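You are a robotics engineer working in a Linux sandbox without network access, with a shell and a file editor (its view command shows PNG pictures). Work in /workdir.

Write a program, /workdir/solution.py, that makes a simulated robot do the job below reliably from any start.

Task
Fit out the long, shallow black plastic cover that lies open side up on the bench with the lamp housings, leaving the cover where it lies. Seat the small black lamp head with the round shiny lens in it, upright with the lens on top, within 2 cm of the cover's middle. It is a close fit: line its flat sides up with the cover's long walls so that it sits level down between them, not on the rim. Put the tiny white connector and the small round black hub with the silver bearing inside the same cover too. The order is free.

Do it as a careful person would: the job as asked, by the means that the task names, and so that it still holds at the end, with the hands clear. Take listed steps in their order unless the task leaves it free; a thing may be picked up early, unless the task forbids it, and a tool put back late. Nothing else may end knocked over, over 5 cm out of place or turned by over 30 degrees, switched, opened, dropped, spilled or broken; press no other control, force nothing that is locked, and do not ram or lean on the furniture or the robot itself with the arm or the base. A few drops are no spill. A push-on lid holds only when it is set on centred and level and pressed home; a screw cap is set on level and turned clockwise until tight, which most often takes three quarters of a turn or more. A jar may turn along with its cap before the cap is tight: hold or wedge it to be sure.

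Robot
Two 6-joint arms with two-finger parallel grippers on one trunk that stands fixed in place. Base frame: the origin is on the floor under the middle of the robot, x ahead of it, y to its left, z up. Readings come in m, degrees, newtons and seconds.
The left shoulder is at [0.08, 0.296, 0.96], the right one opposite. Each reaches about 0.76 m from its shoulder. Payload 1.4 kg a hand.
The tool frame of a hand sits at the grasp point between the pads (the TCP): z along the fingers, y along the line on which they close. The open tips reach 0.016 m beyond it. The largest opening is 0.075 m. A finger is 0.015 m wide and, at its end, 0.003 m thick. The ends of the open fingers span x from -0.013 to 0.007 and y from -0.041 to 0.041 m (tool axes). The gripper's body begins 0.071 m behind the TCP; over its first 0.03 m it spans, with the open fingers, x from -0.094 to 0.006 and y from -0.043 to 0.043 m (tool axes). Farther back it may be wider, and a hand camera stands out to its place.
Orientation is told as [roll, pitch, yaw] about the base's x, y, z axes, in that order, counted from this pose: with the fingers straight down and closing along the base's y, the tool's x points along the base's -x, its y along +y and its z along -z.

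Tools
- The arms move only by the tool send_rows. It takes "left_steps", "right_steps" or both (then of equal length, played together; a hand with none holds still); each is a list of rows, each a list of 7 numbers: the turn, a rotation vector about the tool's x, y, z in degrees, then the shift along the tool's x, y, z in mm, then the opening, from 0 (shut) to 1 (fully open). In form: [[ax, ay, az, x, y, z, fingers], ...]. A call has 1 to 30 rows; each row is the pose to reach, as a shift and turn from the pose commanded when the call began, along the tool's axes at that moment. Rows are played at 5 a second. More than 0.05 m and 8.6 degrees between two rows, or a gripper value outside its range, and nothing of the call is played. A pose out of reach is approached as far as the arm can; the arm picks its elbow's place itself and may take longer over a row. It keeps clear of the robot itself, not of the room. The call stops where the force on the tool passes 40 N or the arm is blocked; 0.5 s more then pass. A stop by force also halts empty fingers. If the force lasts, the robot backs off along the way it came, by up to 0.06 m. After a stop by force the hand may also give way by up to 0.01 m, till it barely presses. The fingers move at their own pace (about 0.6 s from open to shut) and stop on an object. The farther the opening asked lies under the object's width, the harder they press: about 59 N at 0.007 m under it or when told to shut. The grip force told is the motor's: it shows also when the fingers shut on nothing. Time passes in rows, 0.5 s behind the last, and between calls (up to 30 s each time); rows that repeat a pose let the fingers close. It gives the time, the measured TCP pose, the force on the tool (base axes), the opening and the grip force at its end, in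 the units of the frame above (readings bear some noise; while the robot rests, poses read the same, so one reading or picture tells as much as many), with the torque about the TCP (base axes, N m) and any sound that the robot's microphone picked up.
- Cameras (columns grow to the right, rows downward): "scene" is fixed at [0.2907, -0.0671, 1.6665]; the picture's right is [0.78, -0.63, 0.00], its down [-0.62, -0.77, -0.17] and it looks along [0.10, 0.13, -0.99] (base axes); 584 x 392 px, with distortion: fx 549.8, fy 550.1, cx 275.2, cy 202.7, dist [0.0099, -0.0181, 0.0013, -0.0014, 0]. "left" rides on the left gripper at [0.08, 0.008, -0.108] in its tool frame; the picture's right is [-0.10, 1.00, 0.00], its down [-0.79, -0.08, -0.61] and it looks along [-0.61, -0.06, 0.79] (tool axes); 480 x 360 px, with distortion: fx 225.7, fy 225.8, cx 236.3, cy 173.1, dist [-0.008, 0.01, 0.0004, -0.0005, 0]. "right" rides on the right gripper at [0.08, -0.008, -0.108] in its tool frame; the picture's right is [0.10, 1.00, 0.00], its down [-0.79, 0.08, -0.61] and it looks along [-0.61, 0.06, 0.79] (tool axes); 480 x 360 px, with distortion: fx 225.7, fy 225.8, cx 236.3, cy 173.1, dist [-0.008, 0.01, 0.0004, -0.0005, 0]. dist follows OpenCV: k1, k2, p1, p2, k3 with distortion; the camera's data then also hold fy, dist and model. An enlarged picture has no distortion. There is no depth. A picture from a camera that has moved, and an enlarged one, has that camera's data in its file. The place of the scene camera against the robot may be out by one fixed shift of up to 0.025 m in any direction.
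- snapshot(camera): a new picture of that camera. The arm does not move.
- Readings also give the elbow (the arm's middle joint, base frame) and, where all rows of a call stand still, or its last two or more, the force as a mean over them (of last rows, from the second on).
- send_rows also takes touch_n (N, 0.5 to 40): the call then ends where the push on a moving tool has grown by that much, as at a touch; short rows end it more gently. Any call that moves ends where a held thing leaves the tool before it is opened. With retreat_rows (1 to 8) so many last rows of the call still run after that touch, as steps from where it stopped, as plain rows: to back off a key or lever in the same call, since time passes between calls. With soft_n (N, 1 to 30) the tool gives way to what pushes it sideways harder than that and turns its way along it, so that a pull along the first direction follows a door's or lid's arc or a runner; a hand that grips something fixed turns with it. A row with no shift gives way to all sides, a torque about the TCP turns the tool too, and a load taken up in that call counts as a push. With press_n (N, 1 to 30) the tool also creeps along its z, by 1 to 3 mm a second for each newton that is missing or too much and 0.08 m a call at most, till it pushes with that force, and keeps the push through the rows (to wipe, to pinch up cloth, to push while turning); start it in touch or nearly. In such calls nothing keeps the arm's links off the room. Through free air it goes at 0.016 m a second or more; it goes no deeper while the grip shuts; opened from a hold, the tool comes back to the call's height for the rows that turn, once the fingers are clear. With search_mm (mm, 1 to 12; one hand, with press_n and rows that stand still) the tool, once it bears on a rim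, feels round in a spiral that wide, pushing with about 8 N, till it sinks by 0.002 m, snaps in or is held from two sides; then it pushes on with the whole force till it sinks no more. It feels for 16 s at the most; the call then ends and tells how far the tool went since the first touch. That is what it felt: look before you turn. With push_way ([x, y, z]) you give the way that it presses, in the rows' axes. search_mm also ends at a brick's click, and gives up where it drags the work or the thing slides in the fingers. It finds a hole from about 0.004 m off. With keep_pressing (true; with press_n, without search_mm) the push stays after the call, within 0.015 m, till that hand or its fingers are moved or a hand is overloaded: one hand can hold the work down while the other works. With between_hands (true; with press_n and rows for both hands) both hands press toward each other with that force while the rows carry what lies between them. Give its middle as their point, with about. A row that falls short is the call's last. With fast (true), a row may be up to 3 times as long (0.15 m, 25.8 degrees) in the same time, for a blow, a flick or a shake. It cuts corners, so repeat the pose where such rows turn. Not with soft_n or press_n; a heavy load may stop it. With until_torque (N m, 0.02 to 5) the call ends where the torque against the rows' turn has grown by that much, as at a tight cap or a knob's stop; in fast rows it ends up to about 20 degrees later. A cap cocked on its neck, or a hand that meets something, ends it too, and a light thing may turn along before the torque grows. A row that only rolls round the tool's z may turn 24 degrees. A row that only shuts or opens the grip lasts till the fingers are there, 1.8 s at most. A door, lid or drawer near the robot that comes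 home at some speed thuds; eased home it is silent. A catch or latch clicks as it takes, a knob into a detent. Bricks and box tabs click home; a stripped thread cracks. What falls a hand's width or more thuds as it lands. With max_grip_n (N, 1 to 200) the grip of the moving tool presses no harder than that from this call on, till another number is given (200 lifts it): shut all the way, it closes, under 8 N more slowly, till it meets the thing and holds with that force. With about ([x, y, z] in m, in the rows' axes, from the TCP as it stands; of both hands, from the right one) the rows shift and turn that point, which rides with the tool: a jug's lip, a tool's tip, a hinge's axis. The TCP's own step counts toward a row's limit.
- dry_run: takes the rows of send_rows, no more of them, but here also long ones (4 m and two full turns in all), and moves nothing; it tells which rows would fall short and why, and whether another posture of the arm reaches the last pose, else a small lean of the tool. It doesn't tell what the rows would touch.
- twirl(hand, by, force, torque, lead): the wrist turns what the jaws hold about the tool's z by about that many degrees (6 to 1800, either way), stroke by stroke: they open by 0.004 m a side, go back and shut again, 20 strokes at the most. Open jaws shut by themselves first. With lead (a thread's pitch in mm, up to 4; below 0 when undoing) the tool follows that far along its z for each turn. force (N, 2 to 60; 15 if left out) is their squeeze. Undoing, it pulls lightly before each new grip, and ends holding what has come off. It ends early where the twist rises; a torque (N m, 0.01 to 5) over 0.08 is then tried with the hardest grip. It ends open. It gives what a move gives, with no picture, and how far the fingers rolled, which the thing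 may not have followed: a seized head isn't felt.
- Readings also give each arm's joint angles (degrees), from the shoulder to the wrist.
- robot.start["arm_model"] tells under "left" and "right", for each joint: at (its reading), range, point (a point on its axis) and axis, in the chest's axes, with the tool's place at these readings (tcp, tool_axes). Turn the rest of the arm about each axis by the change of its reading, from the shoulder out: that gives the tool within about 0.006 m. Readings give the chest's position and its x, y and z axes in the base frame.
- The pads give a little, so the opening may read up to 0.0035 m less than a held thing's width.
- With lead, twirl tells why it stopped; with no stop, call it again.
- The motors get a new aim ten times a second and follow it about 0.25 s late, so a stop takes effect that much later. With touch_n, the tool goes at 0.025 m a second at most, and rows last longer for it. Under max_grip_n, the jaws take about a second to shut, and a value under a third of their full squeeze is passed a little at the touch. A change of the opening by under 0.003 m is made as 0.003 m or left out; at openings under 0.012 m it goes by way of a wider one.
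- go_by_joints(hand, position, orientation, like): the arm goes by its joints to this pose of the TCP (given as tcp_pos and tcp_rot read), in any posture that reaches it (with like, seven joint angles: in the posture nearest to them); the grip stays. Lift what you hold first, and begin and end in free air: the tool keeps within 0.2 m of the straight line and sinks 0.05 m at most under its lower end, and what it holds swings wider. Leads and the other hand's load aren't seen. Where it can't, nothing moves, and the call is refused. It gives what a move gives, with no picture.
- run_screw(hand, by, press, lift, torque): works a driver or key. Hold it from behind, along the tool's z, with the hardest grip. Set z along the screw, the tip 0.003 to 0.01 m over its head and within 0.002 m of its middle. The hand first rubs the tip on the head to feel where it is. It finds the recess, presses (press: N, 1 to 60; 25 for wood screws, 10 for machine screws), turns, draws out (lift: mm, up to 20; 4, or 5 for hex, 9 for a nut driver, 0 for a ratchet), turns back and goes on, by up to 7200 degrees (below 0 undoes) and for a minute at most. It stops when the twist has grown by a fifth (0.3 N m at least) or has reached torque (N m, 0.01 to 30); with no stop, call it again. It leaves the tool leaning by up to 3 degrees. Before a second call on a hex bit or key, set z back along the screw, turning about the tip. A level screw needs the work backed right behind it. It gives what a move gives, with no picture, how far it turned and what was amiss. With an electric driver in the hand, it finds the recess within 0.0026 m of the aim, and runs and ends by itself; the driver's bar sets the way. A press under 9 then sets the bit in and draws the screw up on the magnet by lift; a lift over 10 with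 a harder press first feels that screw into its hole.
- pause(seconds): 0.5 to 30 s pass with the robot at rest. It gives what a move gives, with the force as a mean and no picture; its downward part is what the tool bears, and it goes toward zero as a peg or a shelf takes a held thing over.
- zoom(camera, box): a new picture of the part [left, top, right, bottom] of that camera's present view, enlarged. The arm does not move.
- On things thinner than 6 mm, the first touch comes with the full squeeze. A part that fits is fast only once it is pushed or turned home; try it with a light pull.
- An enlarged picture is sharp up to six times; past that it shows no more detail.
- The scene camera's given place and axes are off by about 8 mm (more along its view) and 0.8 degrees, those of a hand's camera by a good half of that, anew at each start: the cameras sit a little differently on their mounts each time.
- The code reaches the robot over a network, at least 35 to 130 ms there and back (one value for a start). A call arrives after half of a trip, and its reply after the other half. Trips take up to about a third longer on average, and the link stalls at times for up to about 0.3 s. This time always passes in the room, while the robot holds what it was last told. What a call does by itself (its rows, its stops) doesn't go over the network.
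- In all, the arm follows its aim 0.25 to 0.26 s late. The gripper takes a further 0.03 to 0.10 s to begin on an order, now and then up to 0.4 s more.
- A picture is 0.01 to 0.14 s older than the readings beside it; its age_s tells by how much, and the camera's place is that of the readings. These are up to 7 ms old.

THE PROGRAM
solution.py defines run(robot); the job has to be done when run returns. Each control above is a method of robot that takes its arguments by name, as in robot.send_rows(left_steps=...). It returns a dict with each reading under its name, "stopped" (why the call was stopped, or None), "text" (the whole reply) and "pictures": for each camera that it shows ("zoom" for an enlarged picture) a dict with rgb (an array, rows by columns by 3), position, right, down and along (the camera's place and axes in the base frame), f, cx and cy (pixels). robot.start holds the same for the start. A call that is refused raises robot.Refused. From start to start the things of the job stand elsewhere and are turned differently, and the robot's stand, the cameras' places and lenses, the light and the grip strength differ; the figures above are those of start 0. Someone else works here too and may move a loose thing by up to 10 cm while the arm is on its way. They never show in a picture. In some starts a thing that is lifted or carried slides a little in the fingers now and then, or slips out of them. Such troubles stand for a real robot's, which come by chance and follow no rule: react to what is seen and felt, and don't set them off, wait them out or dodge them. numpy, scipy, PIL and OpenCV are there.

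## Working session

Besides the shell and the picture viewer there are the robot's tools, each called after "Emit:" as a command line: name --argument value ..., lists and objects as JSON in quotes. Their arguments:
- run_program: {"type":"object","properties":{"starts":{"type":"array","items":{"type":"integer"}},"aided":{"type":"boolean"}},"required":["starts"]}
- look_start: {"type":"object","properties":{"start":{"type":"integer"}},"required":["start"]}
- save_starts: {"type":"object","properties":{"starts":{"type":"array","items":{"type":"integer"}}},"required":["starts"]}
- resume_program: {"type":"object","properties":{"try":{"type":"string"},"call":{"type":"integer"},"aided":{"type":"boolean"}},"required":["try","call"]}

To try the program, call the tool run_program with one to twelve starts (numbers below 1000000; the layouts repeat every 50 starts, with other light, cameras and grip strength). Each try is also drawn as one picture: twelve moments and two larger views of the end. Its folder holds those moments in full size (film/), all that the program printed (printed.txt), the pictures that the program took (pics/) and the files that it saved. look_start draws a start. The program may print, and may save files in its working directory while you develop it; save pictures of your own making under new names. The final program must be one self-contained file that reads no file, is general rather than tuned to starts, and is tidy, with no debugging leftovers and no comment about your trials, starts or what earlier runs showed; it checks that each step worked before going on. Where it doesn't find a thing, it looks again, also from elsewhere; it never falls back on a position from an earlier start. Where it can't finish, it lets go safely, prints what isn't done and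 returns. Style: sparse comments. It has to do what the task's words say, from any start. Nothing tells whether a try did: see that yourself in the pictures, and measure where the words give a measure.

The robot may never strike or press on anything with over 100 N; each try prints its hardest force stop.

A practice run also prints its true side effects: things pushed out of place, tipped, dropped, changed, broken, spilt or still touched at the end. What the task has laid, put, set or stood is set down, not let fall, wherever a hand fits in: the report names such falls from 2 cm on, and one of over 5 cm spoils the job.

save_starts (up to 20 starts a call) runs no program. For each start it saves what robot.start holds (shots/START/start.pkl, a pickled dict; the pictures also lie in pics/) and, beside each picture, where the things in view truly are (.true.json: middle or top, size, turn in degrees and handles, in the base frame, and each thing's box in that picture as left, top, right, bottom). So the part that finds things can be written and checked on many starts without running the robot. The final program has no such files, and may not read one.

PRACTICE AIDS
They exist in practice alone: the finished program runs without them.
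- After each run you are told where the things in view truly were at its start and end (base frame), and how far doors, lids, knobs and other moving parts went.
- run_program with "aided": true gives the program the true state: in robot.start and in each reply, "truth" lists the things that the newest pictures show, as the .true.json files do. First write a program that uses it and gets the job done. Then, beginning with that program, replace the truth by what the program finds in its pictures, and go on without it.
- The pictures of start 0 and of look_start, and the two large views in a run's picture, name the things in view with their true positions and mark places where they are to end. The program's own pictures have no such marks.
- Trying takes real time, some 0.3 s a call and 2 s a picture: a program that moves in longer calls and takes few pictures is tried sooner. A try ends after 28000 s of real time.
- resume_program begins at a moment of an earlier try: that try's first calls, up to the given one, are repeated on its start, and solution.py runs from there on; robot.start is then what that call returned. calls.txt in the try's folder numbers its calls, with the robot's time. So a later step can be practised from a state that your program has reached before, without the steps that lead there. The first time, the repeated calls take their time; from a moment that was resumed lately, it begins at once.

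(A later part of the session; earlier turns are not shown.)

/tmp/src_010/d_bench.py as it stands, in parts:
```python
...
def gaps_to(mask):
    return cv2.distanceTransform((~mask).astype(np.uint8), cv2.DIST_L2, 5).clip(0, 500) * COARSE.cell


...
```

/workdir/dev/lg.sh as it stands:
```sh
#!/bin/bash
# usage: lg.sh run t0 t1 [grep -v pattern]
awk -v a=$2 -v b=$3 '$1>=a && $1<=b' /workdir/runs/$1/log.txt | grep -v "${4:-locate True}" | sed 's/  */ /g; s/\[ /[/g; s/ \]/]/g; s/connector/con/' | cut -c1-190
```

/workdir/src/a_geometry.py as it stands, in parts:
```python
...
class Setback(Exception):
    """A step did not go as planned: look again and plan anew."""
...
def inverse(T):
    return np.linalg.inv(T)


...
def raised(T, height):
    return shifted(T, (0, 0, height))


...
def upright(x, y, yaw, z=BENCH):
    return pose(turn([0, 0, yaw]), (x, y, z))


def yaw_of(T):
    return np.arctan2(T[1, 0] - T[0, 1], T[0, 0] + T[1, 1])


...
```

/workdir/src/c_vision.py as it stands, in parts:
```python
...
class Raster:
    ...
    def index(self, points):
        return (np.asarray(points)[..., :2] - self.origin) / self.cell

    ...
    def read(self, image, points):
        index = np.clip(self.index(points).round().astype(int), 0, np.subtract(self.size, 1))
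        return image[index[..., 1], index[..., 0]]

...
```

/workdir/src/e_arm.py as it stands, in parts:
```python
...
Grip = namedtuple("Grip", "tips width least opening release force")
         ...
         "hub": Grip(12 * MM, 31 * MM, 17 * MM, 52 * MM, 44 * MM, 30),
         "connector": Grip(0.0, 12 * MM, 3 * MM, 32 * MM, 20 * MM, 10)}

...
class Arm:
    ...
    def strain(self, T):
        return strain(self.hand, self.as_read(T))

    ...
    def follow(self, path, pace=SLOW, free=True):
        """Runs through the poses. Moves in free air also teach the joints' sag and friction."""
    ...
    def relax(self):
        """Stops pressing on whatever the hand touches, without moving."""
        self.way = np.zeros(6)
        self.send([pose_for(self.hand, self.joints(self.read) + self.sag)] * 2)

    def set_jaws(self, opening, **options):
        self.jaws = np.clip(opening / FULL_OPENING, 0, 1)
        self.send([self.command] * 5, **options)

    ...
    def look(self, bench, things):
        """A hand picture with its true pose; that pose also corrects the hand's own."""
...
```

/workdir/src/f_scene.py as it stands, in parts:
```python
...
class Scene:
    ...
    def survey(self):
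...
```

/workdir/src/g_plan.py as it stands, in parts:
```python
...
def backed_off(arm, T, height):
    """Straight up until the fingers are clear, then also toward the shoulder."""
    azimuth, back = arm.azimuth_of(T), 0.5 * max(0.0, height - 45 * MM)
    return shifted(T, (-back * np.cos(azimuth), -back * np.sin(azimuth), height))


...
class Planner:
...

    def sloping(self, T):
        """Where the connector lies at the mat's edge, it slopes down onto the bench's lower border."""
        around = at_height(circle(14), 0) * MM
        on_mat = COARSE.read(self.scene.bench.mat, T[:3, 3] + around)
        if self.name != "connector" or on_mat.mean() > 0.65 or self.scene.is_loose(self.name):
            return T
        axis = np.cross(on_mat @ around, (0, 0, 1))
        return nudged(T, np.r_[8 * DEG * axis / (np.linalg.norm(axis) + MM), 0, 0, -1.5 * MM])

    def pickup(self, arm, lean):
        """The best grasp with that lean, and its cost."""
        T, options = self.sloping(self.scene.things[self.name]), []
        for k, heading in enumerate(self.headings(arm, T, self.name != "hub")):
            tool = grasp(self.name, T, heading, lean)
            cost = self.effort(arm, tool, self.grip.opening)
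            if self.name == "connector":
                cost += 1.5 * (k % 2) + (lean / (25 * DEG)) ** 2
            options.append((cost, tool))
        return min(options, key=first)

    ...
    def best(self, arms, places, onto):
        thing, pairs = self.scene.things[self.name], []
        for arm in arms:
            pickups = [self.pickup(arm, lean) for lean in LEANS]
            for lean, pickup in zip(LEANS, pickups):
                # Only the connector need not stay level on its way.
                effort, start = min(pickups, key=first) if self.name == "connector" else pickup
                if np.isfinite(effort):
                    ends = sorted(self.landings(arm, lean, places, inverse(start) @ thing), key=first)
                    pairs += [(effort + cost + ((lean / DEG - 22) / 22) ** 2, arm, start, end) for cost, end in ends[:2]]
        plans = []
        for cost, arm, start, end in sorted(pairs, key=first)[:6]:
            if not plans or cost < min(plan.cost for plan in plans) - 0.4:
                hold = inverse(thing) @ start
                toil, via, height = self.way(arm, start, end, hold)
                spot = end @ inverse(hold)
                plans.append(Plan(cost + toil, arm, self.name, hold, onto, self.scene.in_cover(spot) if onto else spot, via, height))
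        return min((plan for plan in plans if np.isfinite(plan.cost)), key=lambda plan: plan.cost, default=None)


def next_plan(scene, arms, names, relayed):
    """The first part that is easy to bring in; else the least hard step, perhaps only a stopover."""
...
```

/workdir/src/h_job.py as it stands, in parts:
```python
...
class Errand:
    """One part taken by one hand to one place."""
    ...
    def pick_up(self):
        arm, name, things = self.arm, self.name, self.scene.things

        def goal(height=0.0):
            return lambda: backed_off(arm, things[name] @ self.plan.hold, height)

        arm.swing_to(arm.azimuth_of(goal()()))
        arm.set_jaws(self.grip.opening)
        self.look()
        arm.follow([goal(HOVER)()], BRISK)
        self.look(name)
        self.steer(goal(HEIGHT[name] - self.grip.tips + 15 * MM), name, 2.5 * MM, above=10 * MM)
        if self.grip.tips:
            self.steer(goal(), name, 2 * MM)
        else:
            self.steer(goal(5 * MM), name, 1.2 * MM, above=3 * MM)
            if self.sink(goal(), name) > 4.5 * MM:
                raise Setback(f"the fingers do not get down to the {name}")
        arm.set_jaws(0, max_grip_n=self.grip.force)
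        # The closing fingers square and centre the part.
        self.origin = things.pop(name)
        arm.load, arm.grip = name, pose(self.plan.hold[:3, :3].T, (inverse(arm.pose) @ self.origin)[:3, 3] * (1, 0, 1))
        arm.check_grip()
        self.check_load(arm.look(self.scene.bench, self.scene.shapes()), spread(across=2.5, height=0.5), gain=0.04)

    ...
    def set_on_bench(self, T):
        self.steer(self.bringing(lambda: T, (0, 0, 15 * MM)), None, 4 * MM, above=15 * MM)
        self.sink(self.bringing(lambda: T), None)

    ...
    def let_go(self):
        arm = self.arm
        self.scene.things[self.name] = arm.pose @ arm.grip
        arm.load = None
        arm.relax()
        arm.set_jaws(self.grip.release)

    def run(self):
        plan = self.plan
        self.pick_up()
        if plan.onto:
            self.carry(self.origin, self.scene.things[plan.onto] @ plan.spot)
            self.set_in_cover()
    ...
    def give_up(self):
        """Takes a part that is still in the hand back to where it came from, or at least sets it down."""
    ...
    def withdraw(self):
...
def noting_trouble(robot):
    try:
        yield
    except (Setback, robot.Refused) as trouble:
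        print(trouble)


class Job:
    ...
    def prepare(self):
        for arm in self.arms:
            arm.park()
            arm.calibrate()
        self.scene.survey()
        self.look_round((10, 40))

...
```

Emit:
resume_program --try "012_start11" --call 56 --aided true

```text
start 11: the program ran to its end; ended at 116 s after 37 calls; force stops 0; side effects: none; picture: runs/014_start11/film.png
truly, at the start (base frame, m): lamp head middle [0.431, 0.083, 0.778], turned 56.0 degrees; black yoke cover middle [0.513, -0.084, 0.761], turned 136.0 degrees; dropped connector middle [0.347, -0.09, 0.75], turned 26.0 degrees; red-dot spindle hub middle [0.503, 0.056, 0.761], turned 37.0 degrees; red-dot hub bearing middle [0.503, 0.056, 0.775], slid to 0.0 (shut 0.0, open 0.007); black lamp housing middle [0.595, 0.529, 0.845], turned 55.0 degrees; insulating tape middle [0.347, 0.148, 0.759], turned 45.0 degrees
truly, at the end (base frame, m): lamp head middle [0.431, 0.083, 0.778], turned 56.0 degrees; black yoke cover middle [0.513, -0.084, 0.761], turned 136.0 degrees; dropped connector middle [0.341, -0.091, 0.75], turned 27.0 degrees; red-dot spindle hub middle [0.503, 0.056, 0.761], turned 37.0 degrees; red-dot hub bearing middle [0.503, 0.056, 0.775], slid to 0.0 (shut 0.0, open 0.007); insulating tape middle [0.347, 0.148, 0.759], turned 45.0 degrees; black lamp housing middle [0.595, 0.529, 0.845], turned 55.0 degrees; black lamp housing middle [0.678, 0.131, 0.845], turned 31.0 degrees
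truly, parts that move: red-dot hub bearing slides from 0 (shut) to 7 (open) mm: 0 at the start, 0 to 0 on the way, 0 at the end
relax 77.5 0.0322 0.1 [0.3459, -0.0897, 0.7644] [0.2, -1.1, 6.2] ([0.347, -0.09, 0.75], 26.0, 0, [0.747, 0.753])
close 2 80.7 0.0112 6.2 [0.3483, -0.0956, 0.7637] [-4.2, -3.5, 4.8] ([0.351, -0.097, 0.751], 26.0, 0, [0.748, 0.754])
  wait 82.3 0.0112 6.3 [0.3484, -0.0956, 0.7638] [-1.5, -2.5, 6.1] ([0.351, -0.097, 0.751], 26.0, 1, [0.748, 0.754])
  shift 85.2 0.0322 0.6 [0.3443, -0.087, 0.7646] [-0.8, -1.5, 6.5] ([0.35, -0.097, 0.75], 26.0, 0, [0.747, 0.753])
close 4 87.7 0.0104 21.6 [0.3452, -0.0886, 0.7639] [-1.1, -0.1, 5.0] ([0.342, -0.092, 0.75], 26.0, 2, [0.747, 0.753])
  wait 89.4 0.0104 20.9 [0.3452, -0.0886, 0.7639] [0.1, -1.8, 5.3] ([0.342, -0.092, 0.75], 26.0, 2, [0.747, 0.753])
  shift 92.7 0.0325 0.0 [0.3445, -0.0861, 0.7647] [-0.9, 0.3, 5.0] ([0.342, -0.092, 0.75], 26.0, 0, [0.747, 0.753])
close 6 95.2 0.0112 24.7 [0.3461, -0.0896, 0.7642] [-1.7, -0.3, 4.3] ([0.342, -0.092, 0.751], 26.0, 11, [0.747, 0.756])
  wait 96.9 0.0112 25.1 [0.3461, -0.0896, 0.7641] [-2.3, -0.8, 5.0] ([0.342, -0.092, 0.751], 26.0, 11, [0.747, 0.756])
  shift 100.1 0.0322 0.1 [0.3435, -0.085, 0.7648] [0.4, 0.0, 5.4] ([0.342, -0.091, 0.75], 26.0, 0, [0.747, 0.753])
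close 7.5 102.8 0.0104 22.5 [0.3449, -0.0878, 0.7641] [1.6, -0.6, 5.0] ([0.342, -0.091, 0.75], 25.0, 0, [0.747, 0.753])
  wait 104.5 0.0104 23.4 [0.3449, -0.0878, 0.7641] [1.5, 0.5, 4.8] ([0.342, -0.091, 0.75], 25.0, 1, [0.747, 0.753])
  shift 107.8 0.0314 0.1 [0.3438, -0.0848, 0.7648] [0.3, 1.7, 5.8] ([0.342, -0.091, 0.75], 25.0, 0, [0.747, 0.753])
close 10 110.4 0.0106 25.8 [0.3456, -0.0887, 0.764] [-0.9, -1.4, 4.5] ([0.341, -0.091, 0.752], 27.0, 6, [0.748, 0.756])
  wait 112.1 0.0106 26.2 [0.3456, -0.0887, 0.764] [-1.2, -0.5, 5.4] ([0.341, -0.091, 0.752], 27.0, 5, [0.748, 0.756])
  shift 115.6 0.0316 0.1 [0.3422, -0.082, 0.7652] [-2.4, -2.5, 5.3] ([0.341, -0.091, 0.75], 27.0, 0, [0.747, 0.753])
```

```bash
cd /workdir; dev/lg.sh 012_start16 54 82; echo; dev/lg.sh 012_start39 54 170 "locate True\|grip\|cover\|lamp\|hub"
```

```text
 56.5 move #37 r [272.1 -512.1 270.] r[-0. -25. -45.] miss [-1.7 -0.6 -2.] [0.2 0.6 0.] open 74.9 F [-1.6, 2.6, -2.6]
 57.3 PLAN con right cost 5.4 [373.9 -53.4 14.7] r[4.4 -11.6 10.8] cover [-82.5 16.2 8.2] height 0.038 via [0.5 -0.]
 64.9 move #39 r [295.9 -114.7 270.] r[-0. -25. 38.2] miss [0.4 0.5 -0.5] [0. -0.1 -0.1] open 74.9 F [-1.2, -2.0, -1.0]
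 66.6 jaws 0.032 0.0323 0.2
 69.5 move #42 r [352.3 -70.4 114.7] r[4.4 -11.6 10.8] miss [-0.6 0. 0.9] [0.2 0.1 0.2] open 32.3 F [-4.8, -3.5, -1.6]
 69.5 fit #1 con 0.69 [375.2 -51.8 -0.2] r[0. 0. 12.2] moved [-1.4 -0.2 -0.2] | true [393. -58.] yaw 12.0 tilt 11 z [-3. 7.]
 72.3 move #45 r [372.8 -53.6 35.6] r[4.4 -11.6 11.5] miss [-1.4 -1. -0.2] [-0.4 0.1 -0.3] open 32.3 F [-4.0, -1.9, 1.0]
 72.3 fit #2 con 0.71 [375.1 -51.7 -0.7] r[0. 0. 12.] moved [-1.4 -0. -0.7] | true [393. -58.] yaw 12.0 tilt 11 z [-3. 7.]
 74.2 move #48 r [372.6 -53.5 19.1] r[4.4 -11.6 11.3] miss [0.5 -0.9 0.3] [-0.2 0. -0.2] open 32.3 F [-3.1, -1.6, 1.7]
 74.2 fit #3 con 0.72 [375.3 -51.7 -0.8] r[0. 0.1 12.5] moved [-1.3 -0.1 -0.8] | true [393. -58.] yaw 12.0 tilt 11 z [-3. 7.]
 75.9 move #51 r [372.8 -53.6 12.6] r[4.2 -11.4 11.3] miss [-0.1 0.5 6.1] [0.1 0. 0.2] open 32.3 F [2.3, 0.9, 5.8]
 75.9 fit #4 con 0.73 [375.4 -51.7 -0.8] r[0. 0. 12.4] moved [-1.2 -0.1 -0.8] | true [393. -58.] yaw 12.0 tilt 11 z [-3. 7.]
 77.5 move #54 r [372.9 -53.6 10.1] r[4.4 -11.4 11.3] miss [0.3 -0.1 8.6] [0. 0. 0.] open 32.3 F [1.5, 0.2, 6.7]
 77.5 fit #5 con 0.73 [375.4 -51.8 -0.8] r[0. 0. 12.4] moved [-1.2 -0.2 -0.8] | true [393. -58.] yaw 12.0 tilt 11 z [-3. 7.]
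 77.5 sink short 4.9
 77.5 PRINT the fingers do not get down to the con
 80.0 move #57 r [363.8 -62.2 88.9] r[4.4 -11.4 11.3] miss [2.2 0.2 1.8] [0.4 -0.3 -0.1] open 32.3 F [3.4, 2.9, -1.1]

 62.3 move #39 r [288. -105. 270.] r[0. -25. 40.5] miss [0.4 -0.3 1.8] [0. -0.1 -0.1] open 74.9 F [2.5, 0.2, 1.5]
 64.2 jaws 0.032 0.032 0.0
 67.2 move #42 r [312.8 -83.7 115.] r[6.6 -25. -6.9] miss [-0.5 0.8 1.2] [0. -0.1 0.4] open 32.0 F [1.4, -0.1, 1.6]
 67.2 fit #1 con 0.72 [340.2 -64.4 0.4] r[0. -0.1 -4.9] moved [0.5 0.1 0.4] | true [328. -61.] yaw 175.0 tilt 13 z [-3. 7.]
 69.9 move #45 r [334.1 -65.7 36.3] r[6.6 -25. -7.5] miss [-1.5 -0.3 -1.5] [-0.1 0.4 -0.1] open 32.0 F [-2.3, -2.0, 0.9]
 69.9 fit #2 con 0.75 [340.2 -64.4 0.] r[0. -0. -5.4] moved [0.6 0.1 0.] | true [328. -61.] yaw 175.0 tilt 13 z [-3. 7.]
 71.6 move #48 r [334.2 -65.7 20.1] r[6.6 -25. -7.9] miss [-0.8 1.2 -0.5] [0. 0.1 0.2] open 32.0 F [-0.5, 0.0, 2.1]
 71.6 fit #3 con 0.73 [340.3 -64.9 0.1] r[0. -0. -5.4] moved [0.7 -0.4 0.1] | true [328. -61.] yaw 175.0 tilt 13 z [-3. 7.]
 73.0 trim [1.1 -1. 0.2]
 73.0 fit #4 con 0.73 [340.6 -64.7 0.1] r[0. -0. -5.3] moved [1. -0.2 0.1] | true [328. -61.] yaw 175.0 tilt 13 z [-3. 7.]
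 74.5 move #54 r [334.6 -65.8 13.6] r[6.4 -25. -8.] miss [-0.6 0.5 3.8] [0.1 -0. 0.1] open 32.0 F [-1.3, -0.9, 6.7]
 74.5 fit #5 con 0.73 [340.6 -64.5 -0.1] r[0. -0. -4.9] moved [1. 0.1 -0.1] | true [328. -61.] yaw 175.0 tilt 13 z [-3. 7.]
 76.2 move #57 r [334.6 -65.7 11.] r[6.6 -25.1 -8.1] miss [0.2 0. 6.4] [-0.1 -0.2 0.1] open 32.0 F [-1.1, -0.5, 8.1]
 76.2 fit #6 con 0.73 [340.4 -64.8 0.] r[0. -0. -5.4] moved [0.7 -0.3 0.] | true [328. -61.] yaw 175.0 tilt 13 z [-3. 7.]
 76.2 sink short 2.8
 79.6 jaws 0 0.0112 7.9
 79.6 fit #7 con 0.74 [340.8 -58.7 -0.1] r[1.2 -1.1 -5.6] moved [-0.4 0.4 -0.5] | true [329. -55.] yaw 174.0 tilt 3 z [0. 6.]
 79.6 fit #8 con 0.75 [339.8 -58.7 0.4] r[1.2 -1.1 -5.6] moved [-1.4 0.4 0.1] | true [329. -55.] yaw 174.0 tilt 3 z [0. 6.]
 81.4 move #63 r [338.9 -61.1 48.1] r[7.9 -26.1 -8.7] miss [2.7 0.9 2.6] [0.4 -0.7 -0.1] open 11.2 F [0.8, 0.1, -2.2]
 81.4 fit #9 con 0.80 [342.3 -57.7 32.6] r[1.4 -1.8 -5.8] moved [-0.6 0.4 -0.5] | true [331. -54.] yaw 174.0 tilt 5 z [31. 38.]
 81.4 fit #10 con 0.81 [342.1 -57.6 32.6] r[1.4 -1.8 -5.8] moved [-0.8 0.5 -0.5] | true [331. -54.] yaw 174.0 tilt 5 z [31. 38.]
 81.4 PRINT HELD 0.0112 | true [331. -54.] yaw 174.0 tilt 5 z [31. 38.]
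 83.1 move #66 r [338.4 -66.5 32.8] r[6.6 -25. -7.9] miss [0.4 0. -0.1] [0.1 -0.3 -0.1] open 11.2 F [-0.6, 0.5, 2.1]
 83.1 fit #11 con 0.72 [340.8 -62.9 13.7] r[0.3 -0.3 -5.3] moved [-0.7 0.4 -0.6] | true [329. -59.] yaw 174.0 tilt 3 z [14. 20.]
 83.1 fit #12 con 0.72 [340.5 -62.9 13.8] r[0.3 -0.3 -5.3] moved [-1. 0.5 -0.5] | true [329. -59.] yaw 174.0 tilt 3 z [14. 20.]
 85.1 move #69 r [338.3 -66.6 16.3] r[7. -25.3 -8.] miss [-1.3 -1.1 1.5] [-0.2 0.2 0.1] open 11.2 F [-0.4, -0.3, 2.7]
 85.1 fit #13 con 0.69 [338.5 -65.6 -0.5] r[0.1 -0. -5.3] moved [-0.6 0.5 -0.5] | true [327. -62.] yaw 174.0 tilt 3 z [-1. 6.]
 85.1 fit #14 con 0.69 [338.2 -65.6 -0.4] r[0.1 -0. -5.3] moved [-0.9 0.5 -0.4] | true [327. -62.] yaw 174.0 tilt 3 z [-1. 6.]
 85.1 sink short 0.1
 88.3 jaws 0.02 0.02 0.1
 88.3 LETGO con [-13.8 204.8 0.1] r[0.1 -0. -116.] | true [326. -62.] yaw 174.0 tilt 11 z [-3. 7.]
 90.3 move #74 r [327.6 -75.9 88.1] r[6.9 -25. -7.9] miss [0.1 0.3 1.7] [0. 0. 0.2] open 20.0 F [2.4, 1.8, -1.0]
 90.3 fit #15 con 0.75 [338.2 -65.6 -0.1] r[7.4 -4.5 -6.3] moved [-0.9 0.5 -0.1] | true [326. -62.] yaw 174.0 tilt 11 z [-3. 7.]
 96.8 move #77 r [272.1 -512.1 270.] r[-0. -25. -45.] miss [-0.9 0.3 -2.8] [0.3 0.7 0.2] open 20.0 F [-2.9, 2.8, -2.5]
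 97.5 mosaic #16
 97.5 fit #-1 con 0.61 [337.7 -66.2 0.2] r[0. 0. -5.5] moved [-0.4 -0.6 0.2] | true [326. -62.] yaw 174.0 tilt 11 z [-3. 7.]
 97.5 con [337.7 -66.2 0.2] r[0. 0. -5.5] [-13.3 206.1 0.2] r[0. 0. -116.2] | true [326. -62.] yaw 174.0 tilt 11 z [-3. 7.]
 106.7 move #89 r [288. -105. 270.] r[0. -25. 40.5] miss [0.9 1.1 1.1] [0. 0. -0.3] open 20.0 F [-3.1, -1.6, -2.6]
 108.4 jaws 0.032 0.032 0.1
 111.5 move #92 r [311. -85.3 115.2] r[6.7 -24.9 -8.1] miss [-0.8 -1.6 0.3] [-0.1 -0. 0.1] open 32.0 F [1.2, -0.6, 2.5]
 111.5 fit #17 con 0.73 [338.1 -65.9 0.2] r[0. -0.1 -6.2] moved [0.3 0.3 0.] | true [326. -62.] yaw 174.0 tilt 11 z [-3. 7.]
 114.3 move #95 r [332.1 -67.1 36.3] r[6.7 -24.9 -8.8] miss [-2.2 -1.3 -0.1] [0. 0. 0.1] open 32.0 F [-3.3, -2.0, 1.8]
 114.3 fit #18 con 0.22 [332.7 -70.5 -3.3] r[0. 0.3 -9.] moved [-5. -4.3 -3.5] | true [377. -112.] yaw 132.0 tilt 0 z [-3. 3.]
 114.3 fit #19 con 0.31 [333.7 -79.9 2.6] r[-0. -0. -26.3] moved [-4. -13.8 2.4] | true [377. -112.] yaw 132.0 tilt 0 z [-3. 3.]
 114.3 PRINT the con is not where it was
 117.1 move #99 r [319.5 -76. 105.2] r[6.8 -24.9 -8.4] miss [-1.5 -1.4 -1.6] [-0.2 0. -0.1] open 32.0 F [2.3, 1.3, -1.2]
 123.1 move #100 r [272.1 -512.1 270.] r[-0. -25. -45.] miss [-1.1 2. -0.9] [0.2 0.3 0.] open 32.0 F [-0.7, 2.9, -1.5]
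 123.9 mosaic #20
 123.9 fit #-1 con 0.14 [338.4 -68.9 -0.] r[0. 0. -5.9] moved [0.4 -2.9 -0.] | true [377. -112.] yaw 132.0 tilt 0 z [-3. 3.]
 123.9 find con [0.59, 0.59, 0.59, 0.53, 0.53, 0.44, 0.33] [389.7 -116.2 0.] r[0. 0. 133.7] | true [377. -112.] yaw 132.0 tilt 0 z [-3. 3.]
 123.9 con [389.7 -116.2 0.] r[0. 0. 133.7] [-78.6 175.2 0.] r[0. 0. 23.] | true [377. -112.] yaw 132.0 tilt 0 z [-3. 3.]
 135.6 move #112 r [321.9 -153.6 270.] r[0. -25. 29.2] miss [1.1 0.2 -0.3] [0.2 0.1 -0.2] open 32.0 F [-0.9, -1.0, -0.9]
 137.2 jaws 0.032 0.032 0.0
 141.2 move #115 r [363.4 -130.4 114.8] r[7.9 -4.8 -46.9] miss [1. -0.9 0.4] [-0.1 -0.1 0.4] open 32.0 F [-0.9, 0.5, 3.0]
 141.2 fit #21 con 0.70 [387.7 -115.5 -0.1] r[0.1 -0. 133.] moved [-2. 0.7 -0.1] | true [377. -112.] yaw 132.0 tilt 0 z [-3. 3.]
 143.9 move #118 r [385.7 -116.4 35.7] r[7.9 -4.8 -47.6] miss [1.7 1.8 1.5] [0.3 -0.5 -0.2] open 32.0 F [0.2, -1.3, 1.2]
 143.9 fit #22 con 0.70 [388.3 -115.5 -1.2] r[-0.1 -0.1 133.2] moved [-1.4 0.7 -1.2] | true [377. -112.] yaw 132.0 tilt 0 z [-3. 3.]
 145.5 trim [-3. 0.5 -1.3]
 145.5 fit #23 con 0.69 [388.3 -115.6 -1.1] r[-0. -0.1 133.4] moved [-1.4 0.6 -1.1] | true [377. -112.] yaw 132.0 tilt 0 z [-3. 3.]
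 147.2 move #124 r [386.1 -116.5 19.] r[7.9 -4.8 -47.3] miss [-1.4 -0.6 -1.4] [0. 0.4 -0.4] open 32.0 F [1.2, 1.2, 0.7]
 147.2 fit #24 con 0.70 [388.6 -115.4 -1.2] r[-0.1 -0.1 133.4] moved [-1.2 0.8 -1.2] | true [377. -112.] yaw 132.0 tilt 0 z [-3. 3.]
 148.7 trim [1.9 0.3 1.6]
 148.7 fit #25 con 0.70 [388.7 -115.5 -1.2] r[-0.1 -0.1 133.6] moved [-1. 0.7 -1.2] | true [377. -112.] yaw 132.0 tilt 0 z [-3. 3.]
 150.1 trim [2. 0.4 1.9]
 150.1 fit #26 con 0.70 [388.6 -115.6 -1.1] r[-0.1 -0.1 133.3] moved [-1.1 0.6 -1.1] | true [377. -112.] yaw 132.0 tilt 0 z [-3. 3.]
 151.6 trim [2.2 0.3 1.6]
 151.6 fit #27 con 0.70 [388.5 -115.6 -1.2] r[-0.1 -0.1 133.4] moved [-1.2 0.6 -1.2] | true [377. -112.] yaw 132.0 tilt 0 z [-3. 3.]
 153.1 trim [2. 0.4 1.7]
 153.1 fit #28 con 0.70 [388.5 -115.5 -1.2] r[-0.1 -0.1 133.2] moved [-1.2 0.7 -1.2] | true [377. -112.] yaw 132.0 tilt 0 z [-3. 3.]
 154.6 trim [2.3 0.2 1.4]
 154.6 fit #29 con 0.71 [388.6 -115.5 -1.2] r[-0.1 -0.1 133.4] moved [-1.1 0.7 -1.2] | true [377. -112.] yaw 132.0 tilt 0 z [-3. 3.]
 156.2 move #142 r [386.4 -116.2 12.5] r[7.3 -5.1 -47.1] miss [-1.3 -1.4 4.8] [-0.2 0.2 0.2] open 32.0 F [-4.2, -1.3, 5.2]
 156.2 fit #30 con 0.71 [388.4 -115.5 -1.2] r[-0.1 -0.1 133.3] moved [-1.3 0.7 -1.2] | true [377. -112.] yaw 132.0 tilt 0 z [-3. 3.]
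 158.0 move #145 r [386.4 -116.2 10.] r[7.1 -4.9 -46.9] miss [-1.9 -0.6 7.4] [-0.1 0.1 0.4] open 32.0 F [-4.9, -1.1, 6.8]
 158.0 fit #31 con 0.70 [388.5 -115.4 -1.3] r[-0.1 -0.1 133.4] moved [-1.2 0.8 -1.3] | true [377. -112.] yaw 132.0 tilt 0 z [-3. 3.]
 158.0 sink short 3.2
 164.8 jaws 0 0.0286 11.3
 164.8 fit #32 con 0.70 [389. -115.7 -1.9] r[0.6 0.3 134.2] moved [0.1 0.1 -0.1] | true [377. -112.] yaw 132.0 tilt 0 z [-3. 3.]
 164.8 fit #33 con 0.70 [389.2 -115.7 -2.] r[0.6 0.3 134.2] moved [0.2 0.1 -0.2] | true [377. -112.] yaw 132.0 tilt 0 z [-3. 3.]
 167.0 move #151 r [386.2 -116.3 46.4] r[7.3 -5.1 -46.4] miss [0.5 -2.8 0.8] [-0.7 -0.4 -0.1] open 7.3 F [0.1, 0.2, -1.3]
 167.0 fit #34 con 0.09 [389.1 -118.6 28.9] r[0.7 0.4 134.1] moved [-0.3 0. -0.4] | true [377. -112.] yaw 132.0 tilt 0 z [-3. 3.]
 167.0 fit #35 con 0.45 [387.9 -120. 15.8] r[0.7 0.4 134.1] moved [-1.5 -1.3 -13.5] | true [377. -112.] yaw 132.0 tilt 0 z [-3. 3.]
 167.0 PRINT HELD 0.0073 | true [377. -112.] yaw 132.0 tilt 0 z [-3. 3.]
 168.7 PRINT the con is not in the hand
```

```bash
cd /workdir; python - <<'EOF'
import re
def sub(path, a, b, n=1):
    s=open(path).read(); assert s.count(a)>=1, (path,a); open(path,'w').write(s.replace(a,b) if n==0 else s.replace(a,b,n))
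s=open('src/g_plan.py').read()
i=s.index('    def sloping'); j=s.index('    def pickup')
s=s[:i]+s[j:]
s=s.replace("self.sloping(self.scene.things[self.name]), []","self.scene.things[self.name], []")
open('src/g_plan.py','w').write(s)
sub('src/e_arm.py','"connector": Grip(0.0, 12 * MM, 3 * MM, 32 * MM, 20 * MM, 10)}','"connector": Grip(0.0, 12 * MM, 3 * MM, 24 * MM, 20 * MM, 10)}')
sub('src/h_job.py','''        arm.set_jaws(self.grip.opening)
''','''        lengthwise = name == "connector" and abs(self.plan.hold[0, 1]) > 0.7
        opening = self.grip.opening + 7 * MM * lengthwise
        arm.set_jaws(opening)
''')
sub('src/h_job.py','''        arm.set_jaws(0, max_grip_n=self.grip.force)
''','''            arm.relax()
            # Fingers that shut fast would flick it away.
            for force in (2, 6):
                arm.set_jaws(0, max_grip_n=force)
        arm.set_jaws(0, max_grip_n=self.grip.force)
        if arm.opening > opening - 5 * MM:
            raise Setback(f"the fingers do not shut on the {name}")
''')
EOF
cat > /tmp/exp.py <<'EOF'

def _run(robot):
    job = Job(robot); job.prepare(); rng = np.random.default_rng(1); home = job.scene.things["connector"]
    for k in range(6):
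        if "connector" not in job.scene.things: break
        plan = next_plan(job.scene, job.arms, ["connector"], {"connector"})
        e = Errand(job.scene, plan); ok = False; before = _tr("connector")
        with noting_trouble(robot):
            e.pick_up()
            e.arm.follow([raised(e.arm.pose, 0.02)]); e.look()
            log("RESULT", before, "->", e.arm.opening, _tr("connector")); _print("held", e.arm.opening)
            out = COARSE.read(gaps_to(job.scene.bench.mat) - gaps_to(~job.scene.bench.mat), home[:3, 3] + np.array([[0, 0, 0], [.01, 0, 0], [0, .01, 0], [-.01, 0, 0], [0, -.01, 0]]))
            n = np.array([out[1] - out[3], out[2] - out[4], 0]); n /= np.linalg.norm(n)
            p = home[:3, 3] + n * (rng.uniform(-2, 9) * MM - out[0])
            for _ in range(20):
                T = upright(*p[:2], yaw_of(e.origin) + rng.uniform(-45, 45) * DEG)
                if e.arm.strain(T @ inverse(e.arm.grip)) < 0.9: break
            e.set_on_bench(T); e.let_go(); ok = True
            e.arm.follow([backed_off(e.arm, e.arm.pose, 0.06)])
        if not ok: log("RESULT FAIL", before, "->", _tr("connector"))
        e.give_up(); e.withdraw(); job.scene.survey()
EOF
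./build.sh; cat /tmp/exp.py >> solution.py
```

```text
1540 solution.py
```

Emit:
run_program --starts '[3,11,16,39]' --aided true

```text
start 3: the program ran to its end; ended at 112 s after 93 calls; force stops 0; side effects: none; picture: runs/015_start3/film.png
truly, at the start (base frame, m): lamp head middle [0.354, 0.021, 0.778], turned -138.0 degrees; black yoke cover middle [0.518, -0.105, 0.761], turned -105.0 degrees; dropped connector middle [0.366, -0.102, 0.752], turned 163.0 degrees; red-dot spindle hub middle [0.468, 0.168, 0.761], turned 171.0 degrees; insulating tape middle [0.347, 0.148, 0.759], turned 45.0 degrees; red-dot hub bearing middle [0.468, 0.168, 0.775], slid to 0.0 (shut 0.0, open 0.007); black lamp housing middle [0.678, 0.131, 0.845], turned 31.0 degrees
truly, at the end (base frame, m): lamp head middle [0.354, 0.021, 0.778], turned -138.0 degrees; black yoke cover middle [0.518, -0.105, 0.761], turned -105.0 degrees; dropped connector middle [0.361, -0.104, 0.753], turned -157.0 degrees; red-dot spindle hub middle [0.468, 0.168, 0.761], turned 171.0 degrees
truly, parts that move: red-dot hub bearing slides from 0 (shut) to 7 (open) mm: 0 at the start, 0 to 0 on the way, 0 at the end
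held 0.0057

start 11: the program ran to its end; ended at 374 s after 343 calls; force stops 0; side effects: none; picture: runs/015_start11/film.png
truly, at the start (base frame, m): lamp head middle [0.431, 0.083, 0.778], turned 56.0 degrees; black yoke cover middle [0.513, -0.084, 0.761], turned 136.0 degrees; dropped connector middle [0.347, -0.09, 0.75], turned 26.0 degrees; red-dot spindle hub middle [0.503, 0.056, 0.761], turned 37.0 degrees; red-dot hub bearing middle [0.503, 0.056, 0.775], slid to 0.0 (shut 0.0, open 0.007); black lamp housing middle [0.595, 0.529, 0.845], turned 55.0 degrees; insulating tape middle [0.347, 0.148, 0.759], turned 45.0 degrees
truly, at the end (base frame, m): lamp head middle [0.431, 0.083, 0.778], turned 56.0 degrees; black yoke cover middle [0.513, -0.084, 0.761], turned 136.0 degrees; dropped connector middle [0.349, -0.088, 0.752], turned 57.0 degrees; red-dot spindle hub middle [0.503, 0.056, 0.761], turned 37.0 degrees
truly, parts that move: red-dot hub bearing slides from 0 (shut) to 7 (open) mm: 0 at the start, 0 to 0 on the way, 0 at the end
held 0.0109
held 0.0109
held 0.0106
held 0.0115
held 0.0112
held 0.0106

start 16: the program ran to its end; ended at 402 s after 387 calls; force stops 0; side effects: none; picture: runs/015_start16/film.png
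truly, at the start (base frame, m): lamp head middle [0.464, 0.103, 0.778], turned 118.0 degrees; black yoke cover middle [0.588, -0.045, 0.761], turned -105.0 degrees; dropped connector middle [0.393, -0.058, 0.752], turned 12.0 degrees; red-dot spindle hub middle [0.561, 0.147, 0.761], turned -59.0 degrees; insulating tape middle [0.382, 0.184, 0.759], turned 45.0 degrees; red-dot hub bearing middle [0.561, 0.147, 0.775], slid to 0.0 (shut 0.0, open 0.007); black lamp housing middle [0.713, 0.167, 0.845], turned 31.0 degrees
truly, at the end (base frame, m): lamp head middle [0.464, 0.103, 0.778], turned 118.0 degrees; black yoke cover middle [0.588, -0.045, 0.761], turned -105.0 degrees; dropped connector middle [0.389, -0.063, 0.75], turned 41.0 degrees; red-dot spindle hub middle [0.561, 0.147, 0.761], turned -59.0 degrees; black lamp housing middle [0.63, 0.564, 0.845], turned 55.0 degrees; insulating tape middle [0.382, 0.184, 0.759], turned 45.0 degrees
truly, parts that move: red-dot hub bearing slides from 0 (shut) to 7 (open) mm: 0 at the start, 0 to 0 on the way, 0 at the end
held 0.0112
held 0.0116
held 0.0112
held 0.0109
held 0.0106
held 0.0112

start 39: the program ran to its end; ended at 360 s after 350 calls; force stops 0; side effects: none; picture: runs/015_start39/film.png
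truly, at the start (base frame, m): lamp head middle [0.387, -0.031, 0.778], turned -175.0 degrees; black yoke cover middle [0.512, 0.021, 0.761], turned 110.0 degrees; dropped connector middle [0.328, -0.061, 0.752], turned 175.0 degrees; red-dot spindle hub middle [0.525, 0.237, 0.761], turned 17.0 degrees; insulating tape middle [0.347, 0.148, 0.759], turned 45.0 degrees; red-dot hub bearing middle [0.525, 0.237, 0.775], slid to 0.0 (shut 0.0, open 0.007); black lamp housing middle [0.678, 0.131, 0.845], turned 31.0 degrees; black lamp housing middle [0.595, 0.529, 0.845], turned 55.0 degrees
truly, at the end (base frame, m): lamp head middle [0.387, -0.031, 0.778], turned -175.0 degrees; black yoke cover middle [0.512, 0.021, 0.761], turned 110.0 degrees; dropped connector middle [0.326, -0.064, 0.752], turned -157.0 degrees; red-dot spindle hub middle [0.525, 0.237, 0.761], turned 17.0 degrees
truly, parts that move: red-dot hub bearing slides from 0 (shut) to 7 (open) mm: 0 at the start, 0 to 0 on the way, 0 at the end
held 0.0107
held 0.0107
held 0.0109
held 0.0112
held 0.0104
held 0.0112
```

```bash
cd /workdir; grep -h "RESULT\|PRINT" runs/015_start*/log.txt | sed 's/  */ /g' | cut -c1-170; dev/lg.sh 015_start3 60 115 "locate True\|grip\|cover\|lamp\|hub"; grep -h "jaws 0 " runs/015_start11/log.txt | head -9
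```

```text
 84.4 RESULT | true [347. -90.] yaw 26.0 tilt 0 z [-3. 3.] -> 0.0109 | true [347. -90.] yaw 26.0 tilt 1 z [18. 24.]
 137.7 RESULT | true [350. -86.] yaw 67.0 tilt 10 z [-3. 7.] -> 0.0109 | true [350. -86.] yaw 67.0 tilt 10 z [18. 27.]
 194.4 RESULT | true [353. -83.] yaw 108.0 tilt 16 z [-3. 8.] -> 0.0106 | true [356. -83.] yaw 109.0 tilt 2 z [19. 25.]
 250.6 RESULT | true [354. -84.] yaw 103.0 tilt 15 z [-3. 8.] -> 0.0115 | true [355. -84.] yaw 105.0 tilt 12 z [17. 28.]
 302.8 RESULT | true [349. -88.] yaw 96.0 tilt 9 z [-3. 6.] -> 0.0112 | true [348. -89.] yaw 96.0 tilt 11 z [16. 26.]
 355.2 RESULT | true [351. -87.] yaw 53.0 tilt 11 z [-3. 7.] -> 0.0106 | true [351. -87.] yaw 53.0 tilt 11 z [16. 26.]
 96.6 RESULT | true [393. -58.] yaw 12.0 tilt 11 z [-3. 7.] -> 0.0112 | true [393. -56.] yaw 12.0 tilt 10 z [12. 22.]
 154.0 RESULT | true [391. -63.] yaw 53.0 tilt 0 z [-3. 3.] -> 0.0116 | true [393. -64.] yaw 53.0 tilt 12 z [14. 23.]
 210.4 RESULT | true [395. -61.] yaw 94.0 tilt 10 z [-3. 6.] -> 0.0112 | true [397. -60.] yaw 95.0 tilt 11 z [11. 21.]
 262.8 RESULT | true [395. -61.] yaw 89.0 tilt 10 z [-3. 6.] -> 0.0109 | true [396. -60.] yaw 89.0 tilt 10 z [14. 24.]
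 318.2 RESULT | true [390. -64.] yaw 81.0 tilt 0 z [-3. 3.] -> 0.0106 | true [390. -64.] yaw 82.0 tilt 1 z [12. 18.]
 379.9 RESULT | true [395. -63.] yaw 40.0 tilt 10 z [-3. 6.] -> 0.0112 | true [394. -63.] yaw 40.0 tilt 12 z [16. 26.]
 92.3 RESULT | true [ 366. -102.] yaw 163.0 tilt 11 z [-3. 6.] -> 0.0057 | true [ 365. -103.] yaw 162.0 tilt 90 z [17. 29.]
 85.8 RESULT | true [328. -61.] yaw 175.0 tilt 13 z [-3. 7.] -> 0.0107 | true [331. -59.] yaw 174.0 tilt 6 z [21. 29.]
 136.9 RESULT | true [328. -64.] yaw -146.0 tilt 11 z [-3. 7.] -> 0.0107 | true [330. -62.] yaw -147.0 tilt 13 z [17. 27.]
 190.2 RESULT | true [328. -61.] yaw -107.0 tilt 12 z [-3. 7.] -> 0.0109 | true [327. -61.] yaw -108.0 tilt 25 z [19. 32.]
 238.7 RESULT | true [326. -59.] yaw -112.0 tilt 12 z [-3. 7.] -> 0.0112 | true [326. -56.] yaw -113.0 tilt 15 z [16. 26.]
 286.8 RESULT | true [321. -63.] yaw -118.0 tilt 0 z [-3. 3.] -> 0.0104 | true [322. -62.] yaw -119.0 tilt 0 z [17. 23.]
 341.2 RESULT | true [326. -59.] yaw -160.0 tilt 12 z [-3. 7.] -> 0.0112 | true [326. -60.] yaw -160.0 tilt 15 z [17. 28.]
 68.8 move #40 r [312.7 -138.4 270.] r[0. -25. 32.6] miss [0.8 -1.5 -1.5] [0. 0.2 -0.3] open 75.0 F [-0.6, -2.1, -0.6]
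 70.7 jaws 0.024 0.0241 0.1
 73.8 move #43 r [345.5 -117.4 116.8] r[-0. -10. -16.6] miss [0.7 1.9 3.2] [0.5 -0.4 -0.1] open 24.1 F [-2.8, -2.0, 0.3]
 73.8 fit #1 con 0.70 [370.1 -103.3 -0.1] r[-0. -0. 162.8] moved [-0.7 -0.1 -0.1] | true [366. -102.] yaw 163.0 tilt 11 z [-3. 6.]
 76.6 move #46 r [368.1 -102.6 37.7] r[-0. -10. -17.2] miss [0.4 0.5 1.6] [-0.2 -0.1 0.] open 24.1 F [-3.2, -1.7, 0.5]
 76.6 fit #2 con 0.70 [370.1 -103.3 -0.1] r[-0. -0. 162.2] moved [-0.7 -0.1 -0.1] | true [366. -102.] yaw 163.0 tilt 11 z [-3. 6.]
 78.3 move #49 r [368.1 -102.6 21.7] r[0. -10. -17.8] miss [1.8 -0.4 0.5] [-0. -0.2 -0.1] open 24.1 F [0.0, 0.5, 1.4]
 78.3 fit #3 con 0.69 [370.4 -103.4 -0.3] r[-0. -0. 162.3] moved [-0.3 -0.2 -0.3] | true [366. -102.] yaw 163.0 tilt 11 z [-3. 6.]
 79.8 trim [-1.6 0.3 -1.1]
 79.8 fit #4 con 0.71 [370.5 -103.6 -0.4] r[-0. -0. 162.3] moved [-0.3 -0.3 -0.4] | true [366. -102.] yaw 163.0 tilt 11 z [-3. 6.]
 81.5 move #55 r [368.5 -102.9 14.9] r[0. -9.7 -17.9] miss [-2.3 -0.7 3.9] [0. 0.3 0.1] open 24.0 F [-4.0, -1.7, 4.3]
 81.5 fit #5 con 0.69 [370.6 -103.5 -0.6] r[-0. -0. 162.5] moved [-0.2 -0.3 -0.6] | true [366. -102.] yaw 163.0 tilt 11 z [-3. 6.]
 83.1 move #58 r [368.7 -102.9 12.3] r[-0. -9.3 -17.8] miss [-2. -1.2 7.] [-0.2 0.4 -0.] open 24.0 F [-4.0, -2.0, 4.7]
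 83.1 fit #6 con 0.69 [370.6 -103.5 -0.6] r[-0. -0. 162.4] moved [-0.1 -0.2 -0.6] | true [366. -102.] yaw 163.0 tilt 11 z [-3. 6.]
 83.1 sink short 3.0
 87.5 jaws 0 0.0057 6.5
 89.0 jaws 0 0.0057 6.5
 90.6 jaws 0 0.0057 6.7
 90.6 fit #7 con 0.35 [370.1 -103. -1.7] r[0.2 -1.1 162.2] moved [0.1 2.4 -0.2] | true [363. -104.] yaw 162.0 tilt 90 z [-2. 9.]
 90.6 fit #8 con 0.39 [368.6 -102. -1.3] r[0.2 -1.1 162.2] moved [-1.4 3.4 0.2] | true [363. -104.] yaw 162.0 tilt 90 z [-2. 9.]
 92.3 move #67 r [366.1 -104.1 38.8] r[-0.2 -8.9 -17.8] miss [1.9 0.7 -0.4] [0. -0.2 0.] open 5.7 F [0.6, 0.7, -2.6]
 92.3 fit #9 con 0.28 [370.8 -106.1 17.3] r[0.1 -1. 162.1] moved [-1. -1.9 -0.6] | true [365. -103.] yaw 162.0 tilt 90 z [17. 29.]
 92.3 fit #10 con 0.29 [371.2 -106.5 16.6] r[0.1 -1. 162.1] moved [-0.6 -2.3 -1.3] | true [365. -103.] yaw 162.0 tilt 90 z [17. 29.]
 92.3 RESULT | true [366. -102.] yaw 163.0 tilt 11 z [-3. 6.] -> 0.0057 | true [365. -103.] yaw 162.0 tilt 90 z [17. 29.]
 95.0 move #70 r [367.2 -104.4 35.2] r[0. -10. 22.9] miss [-0.4 -0.8 -0.9] [-0.1 0.2 -0.1] open 5.7 F [0.9, -0.2, 1.0]
 95.0 fit #11 con 0.13 [373.2 -107.6 13.7] r[-0. -1.3 -157.1] moved [0.6 -1.6 -0.9] | true [365. -106.] yaw -158.0 tilt 90 z [14. 26.]
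 95.0 fit #12 con 0.42 [371.3 -103.3 17.9] r[-0. -1.3 -157.1] moved [-1.3 2.6 3.3] | true [365. -106.] yaw -158.0 tilt 90 z [14. 26.]
 97.2 move #73 r [367.6 -104.2 18.8] r[0. -8.7 22.8] miss [-2.3 -0.6 -0.5] [-0.1 0.1 0.4] open 5.7 F [-1.0, -2.2, 1.1]
 97.2 fit #13 con 0.19 [369.5 -105.3 -2.4] r[0. -1.4 -156.7] moved [0.5 -2.2 -0.5] | true [362. -104.] yaw -157.0 tilt 90 z [-3. 9.]
 97.2 fit #14 con 0.33 [370.1 -105.6 -6.3] r[0. -1.4 -156.7] moved [1.1 -2.5 -4.4] | true [362. -104.] yaw -157.0 tilt 90 z [-3. 9.]
 97.2 sink short -1.9
 100.5 jaws 0.02 0.0197 0.1
 100.5 LETGO con [36.6 -149.3 -1.9] r[0. -1.4 -51.8] | true [361. -104.] yaw -157.0 tilt 90 z [-3. 8.]
 102.3 move #78 r [358.6 -109.1 77.9] r[-0. -8.6 23.2] miss [-0.8 -0.9 1.1] [0.2 -0.1 0.1] open 19.7 F [1.2, -1.4, -1.8]
 104.2 move #79 r [347.3 -116.7 149.] r[0.1 -8.8 23.3] miss [-0.4 0.9 -0.1] [0.1 -0.3 -0.] open 19.7 F [1.0, 0.8, -1.5]
 104.2 fit #15 con 0.58 [367.6 -102.2 -1.8] r[-35.9 -0.1 -153.8] moved [-1.4 0.9 0.2] | true [361. -104.] yaw -157.0 tilt 90 z [-3. 8.]
 110.3 move #82 r [272.1 -512.1 270.] r[-0. -25. -45.] miss [-2.3 2.3 -0.4] [0.2 0.4 0.2] open 19.7 F [-1.4, 2.4, -2.2]
 111.1 mosaic #16
 111.1 fit #-1 con 0.26 [366.7 -107.9 0.7] r[0. 0. -153.1] moved [-1. -5.6 0.7] | true [361. -104.] yaw -157.0 tilt 90 z [-3. 8.]
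 111.1 find con [0.32, 0.31, 0.3, 0.29, 0.29, 0.29, 0.29] None | true [361. -104.] yaw -157.0 tilt 90 z [-3. 8.]
 111.1 real 127.89986085891724 calls 93
  79.4  jaws 0 0.0112 2.6
  81.0  jaws 0 0.0112 5.1
  82.6  jaws 0 0.0109 10.3
 132.7  jaws 0 0.0115 3.7
 134.3  jaws 0 0.0109 23.6
 135.9  jaws 0 0.0109 23.5
 189.2  jaws 0 0.0112 3.9
 190.9  jaws 0 0.0106 23.7
 192.5  jaws 0 0.0106 23.8
```

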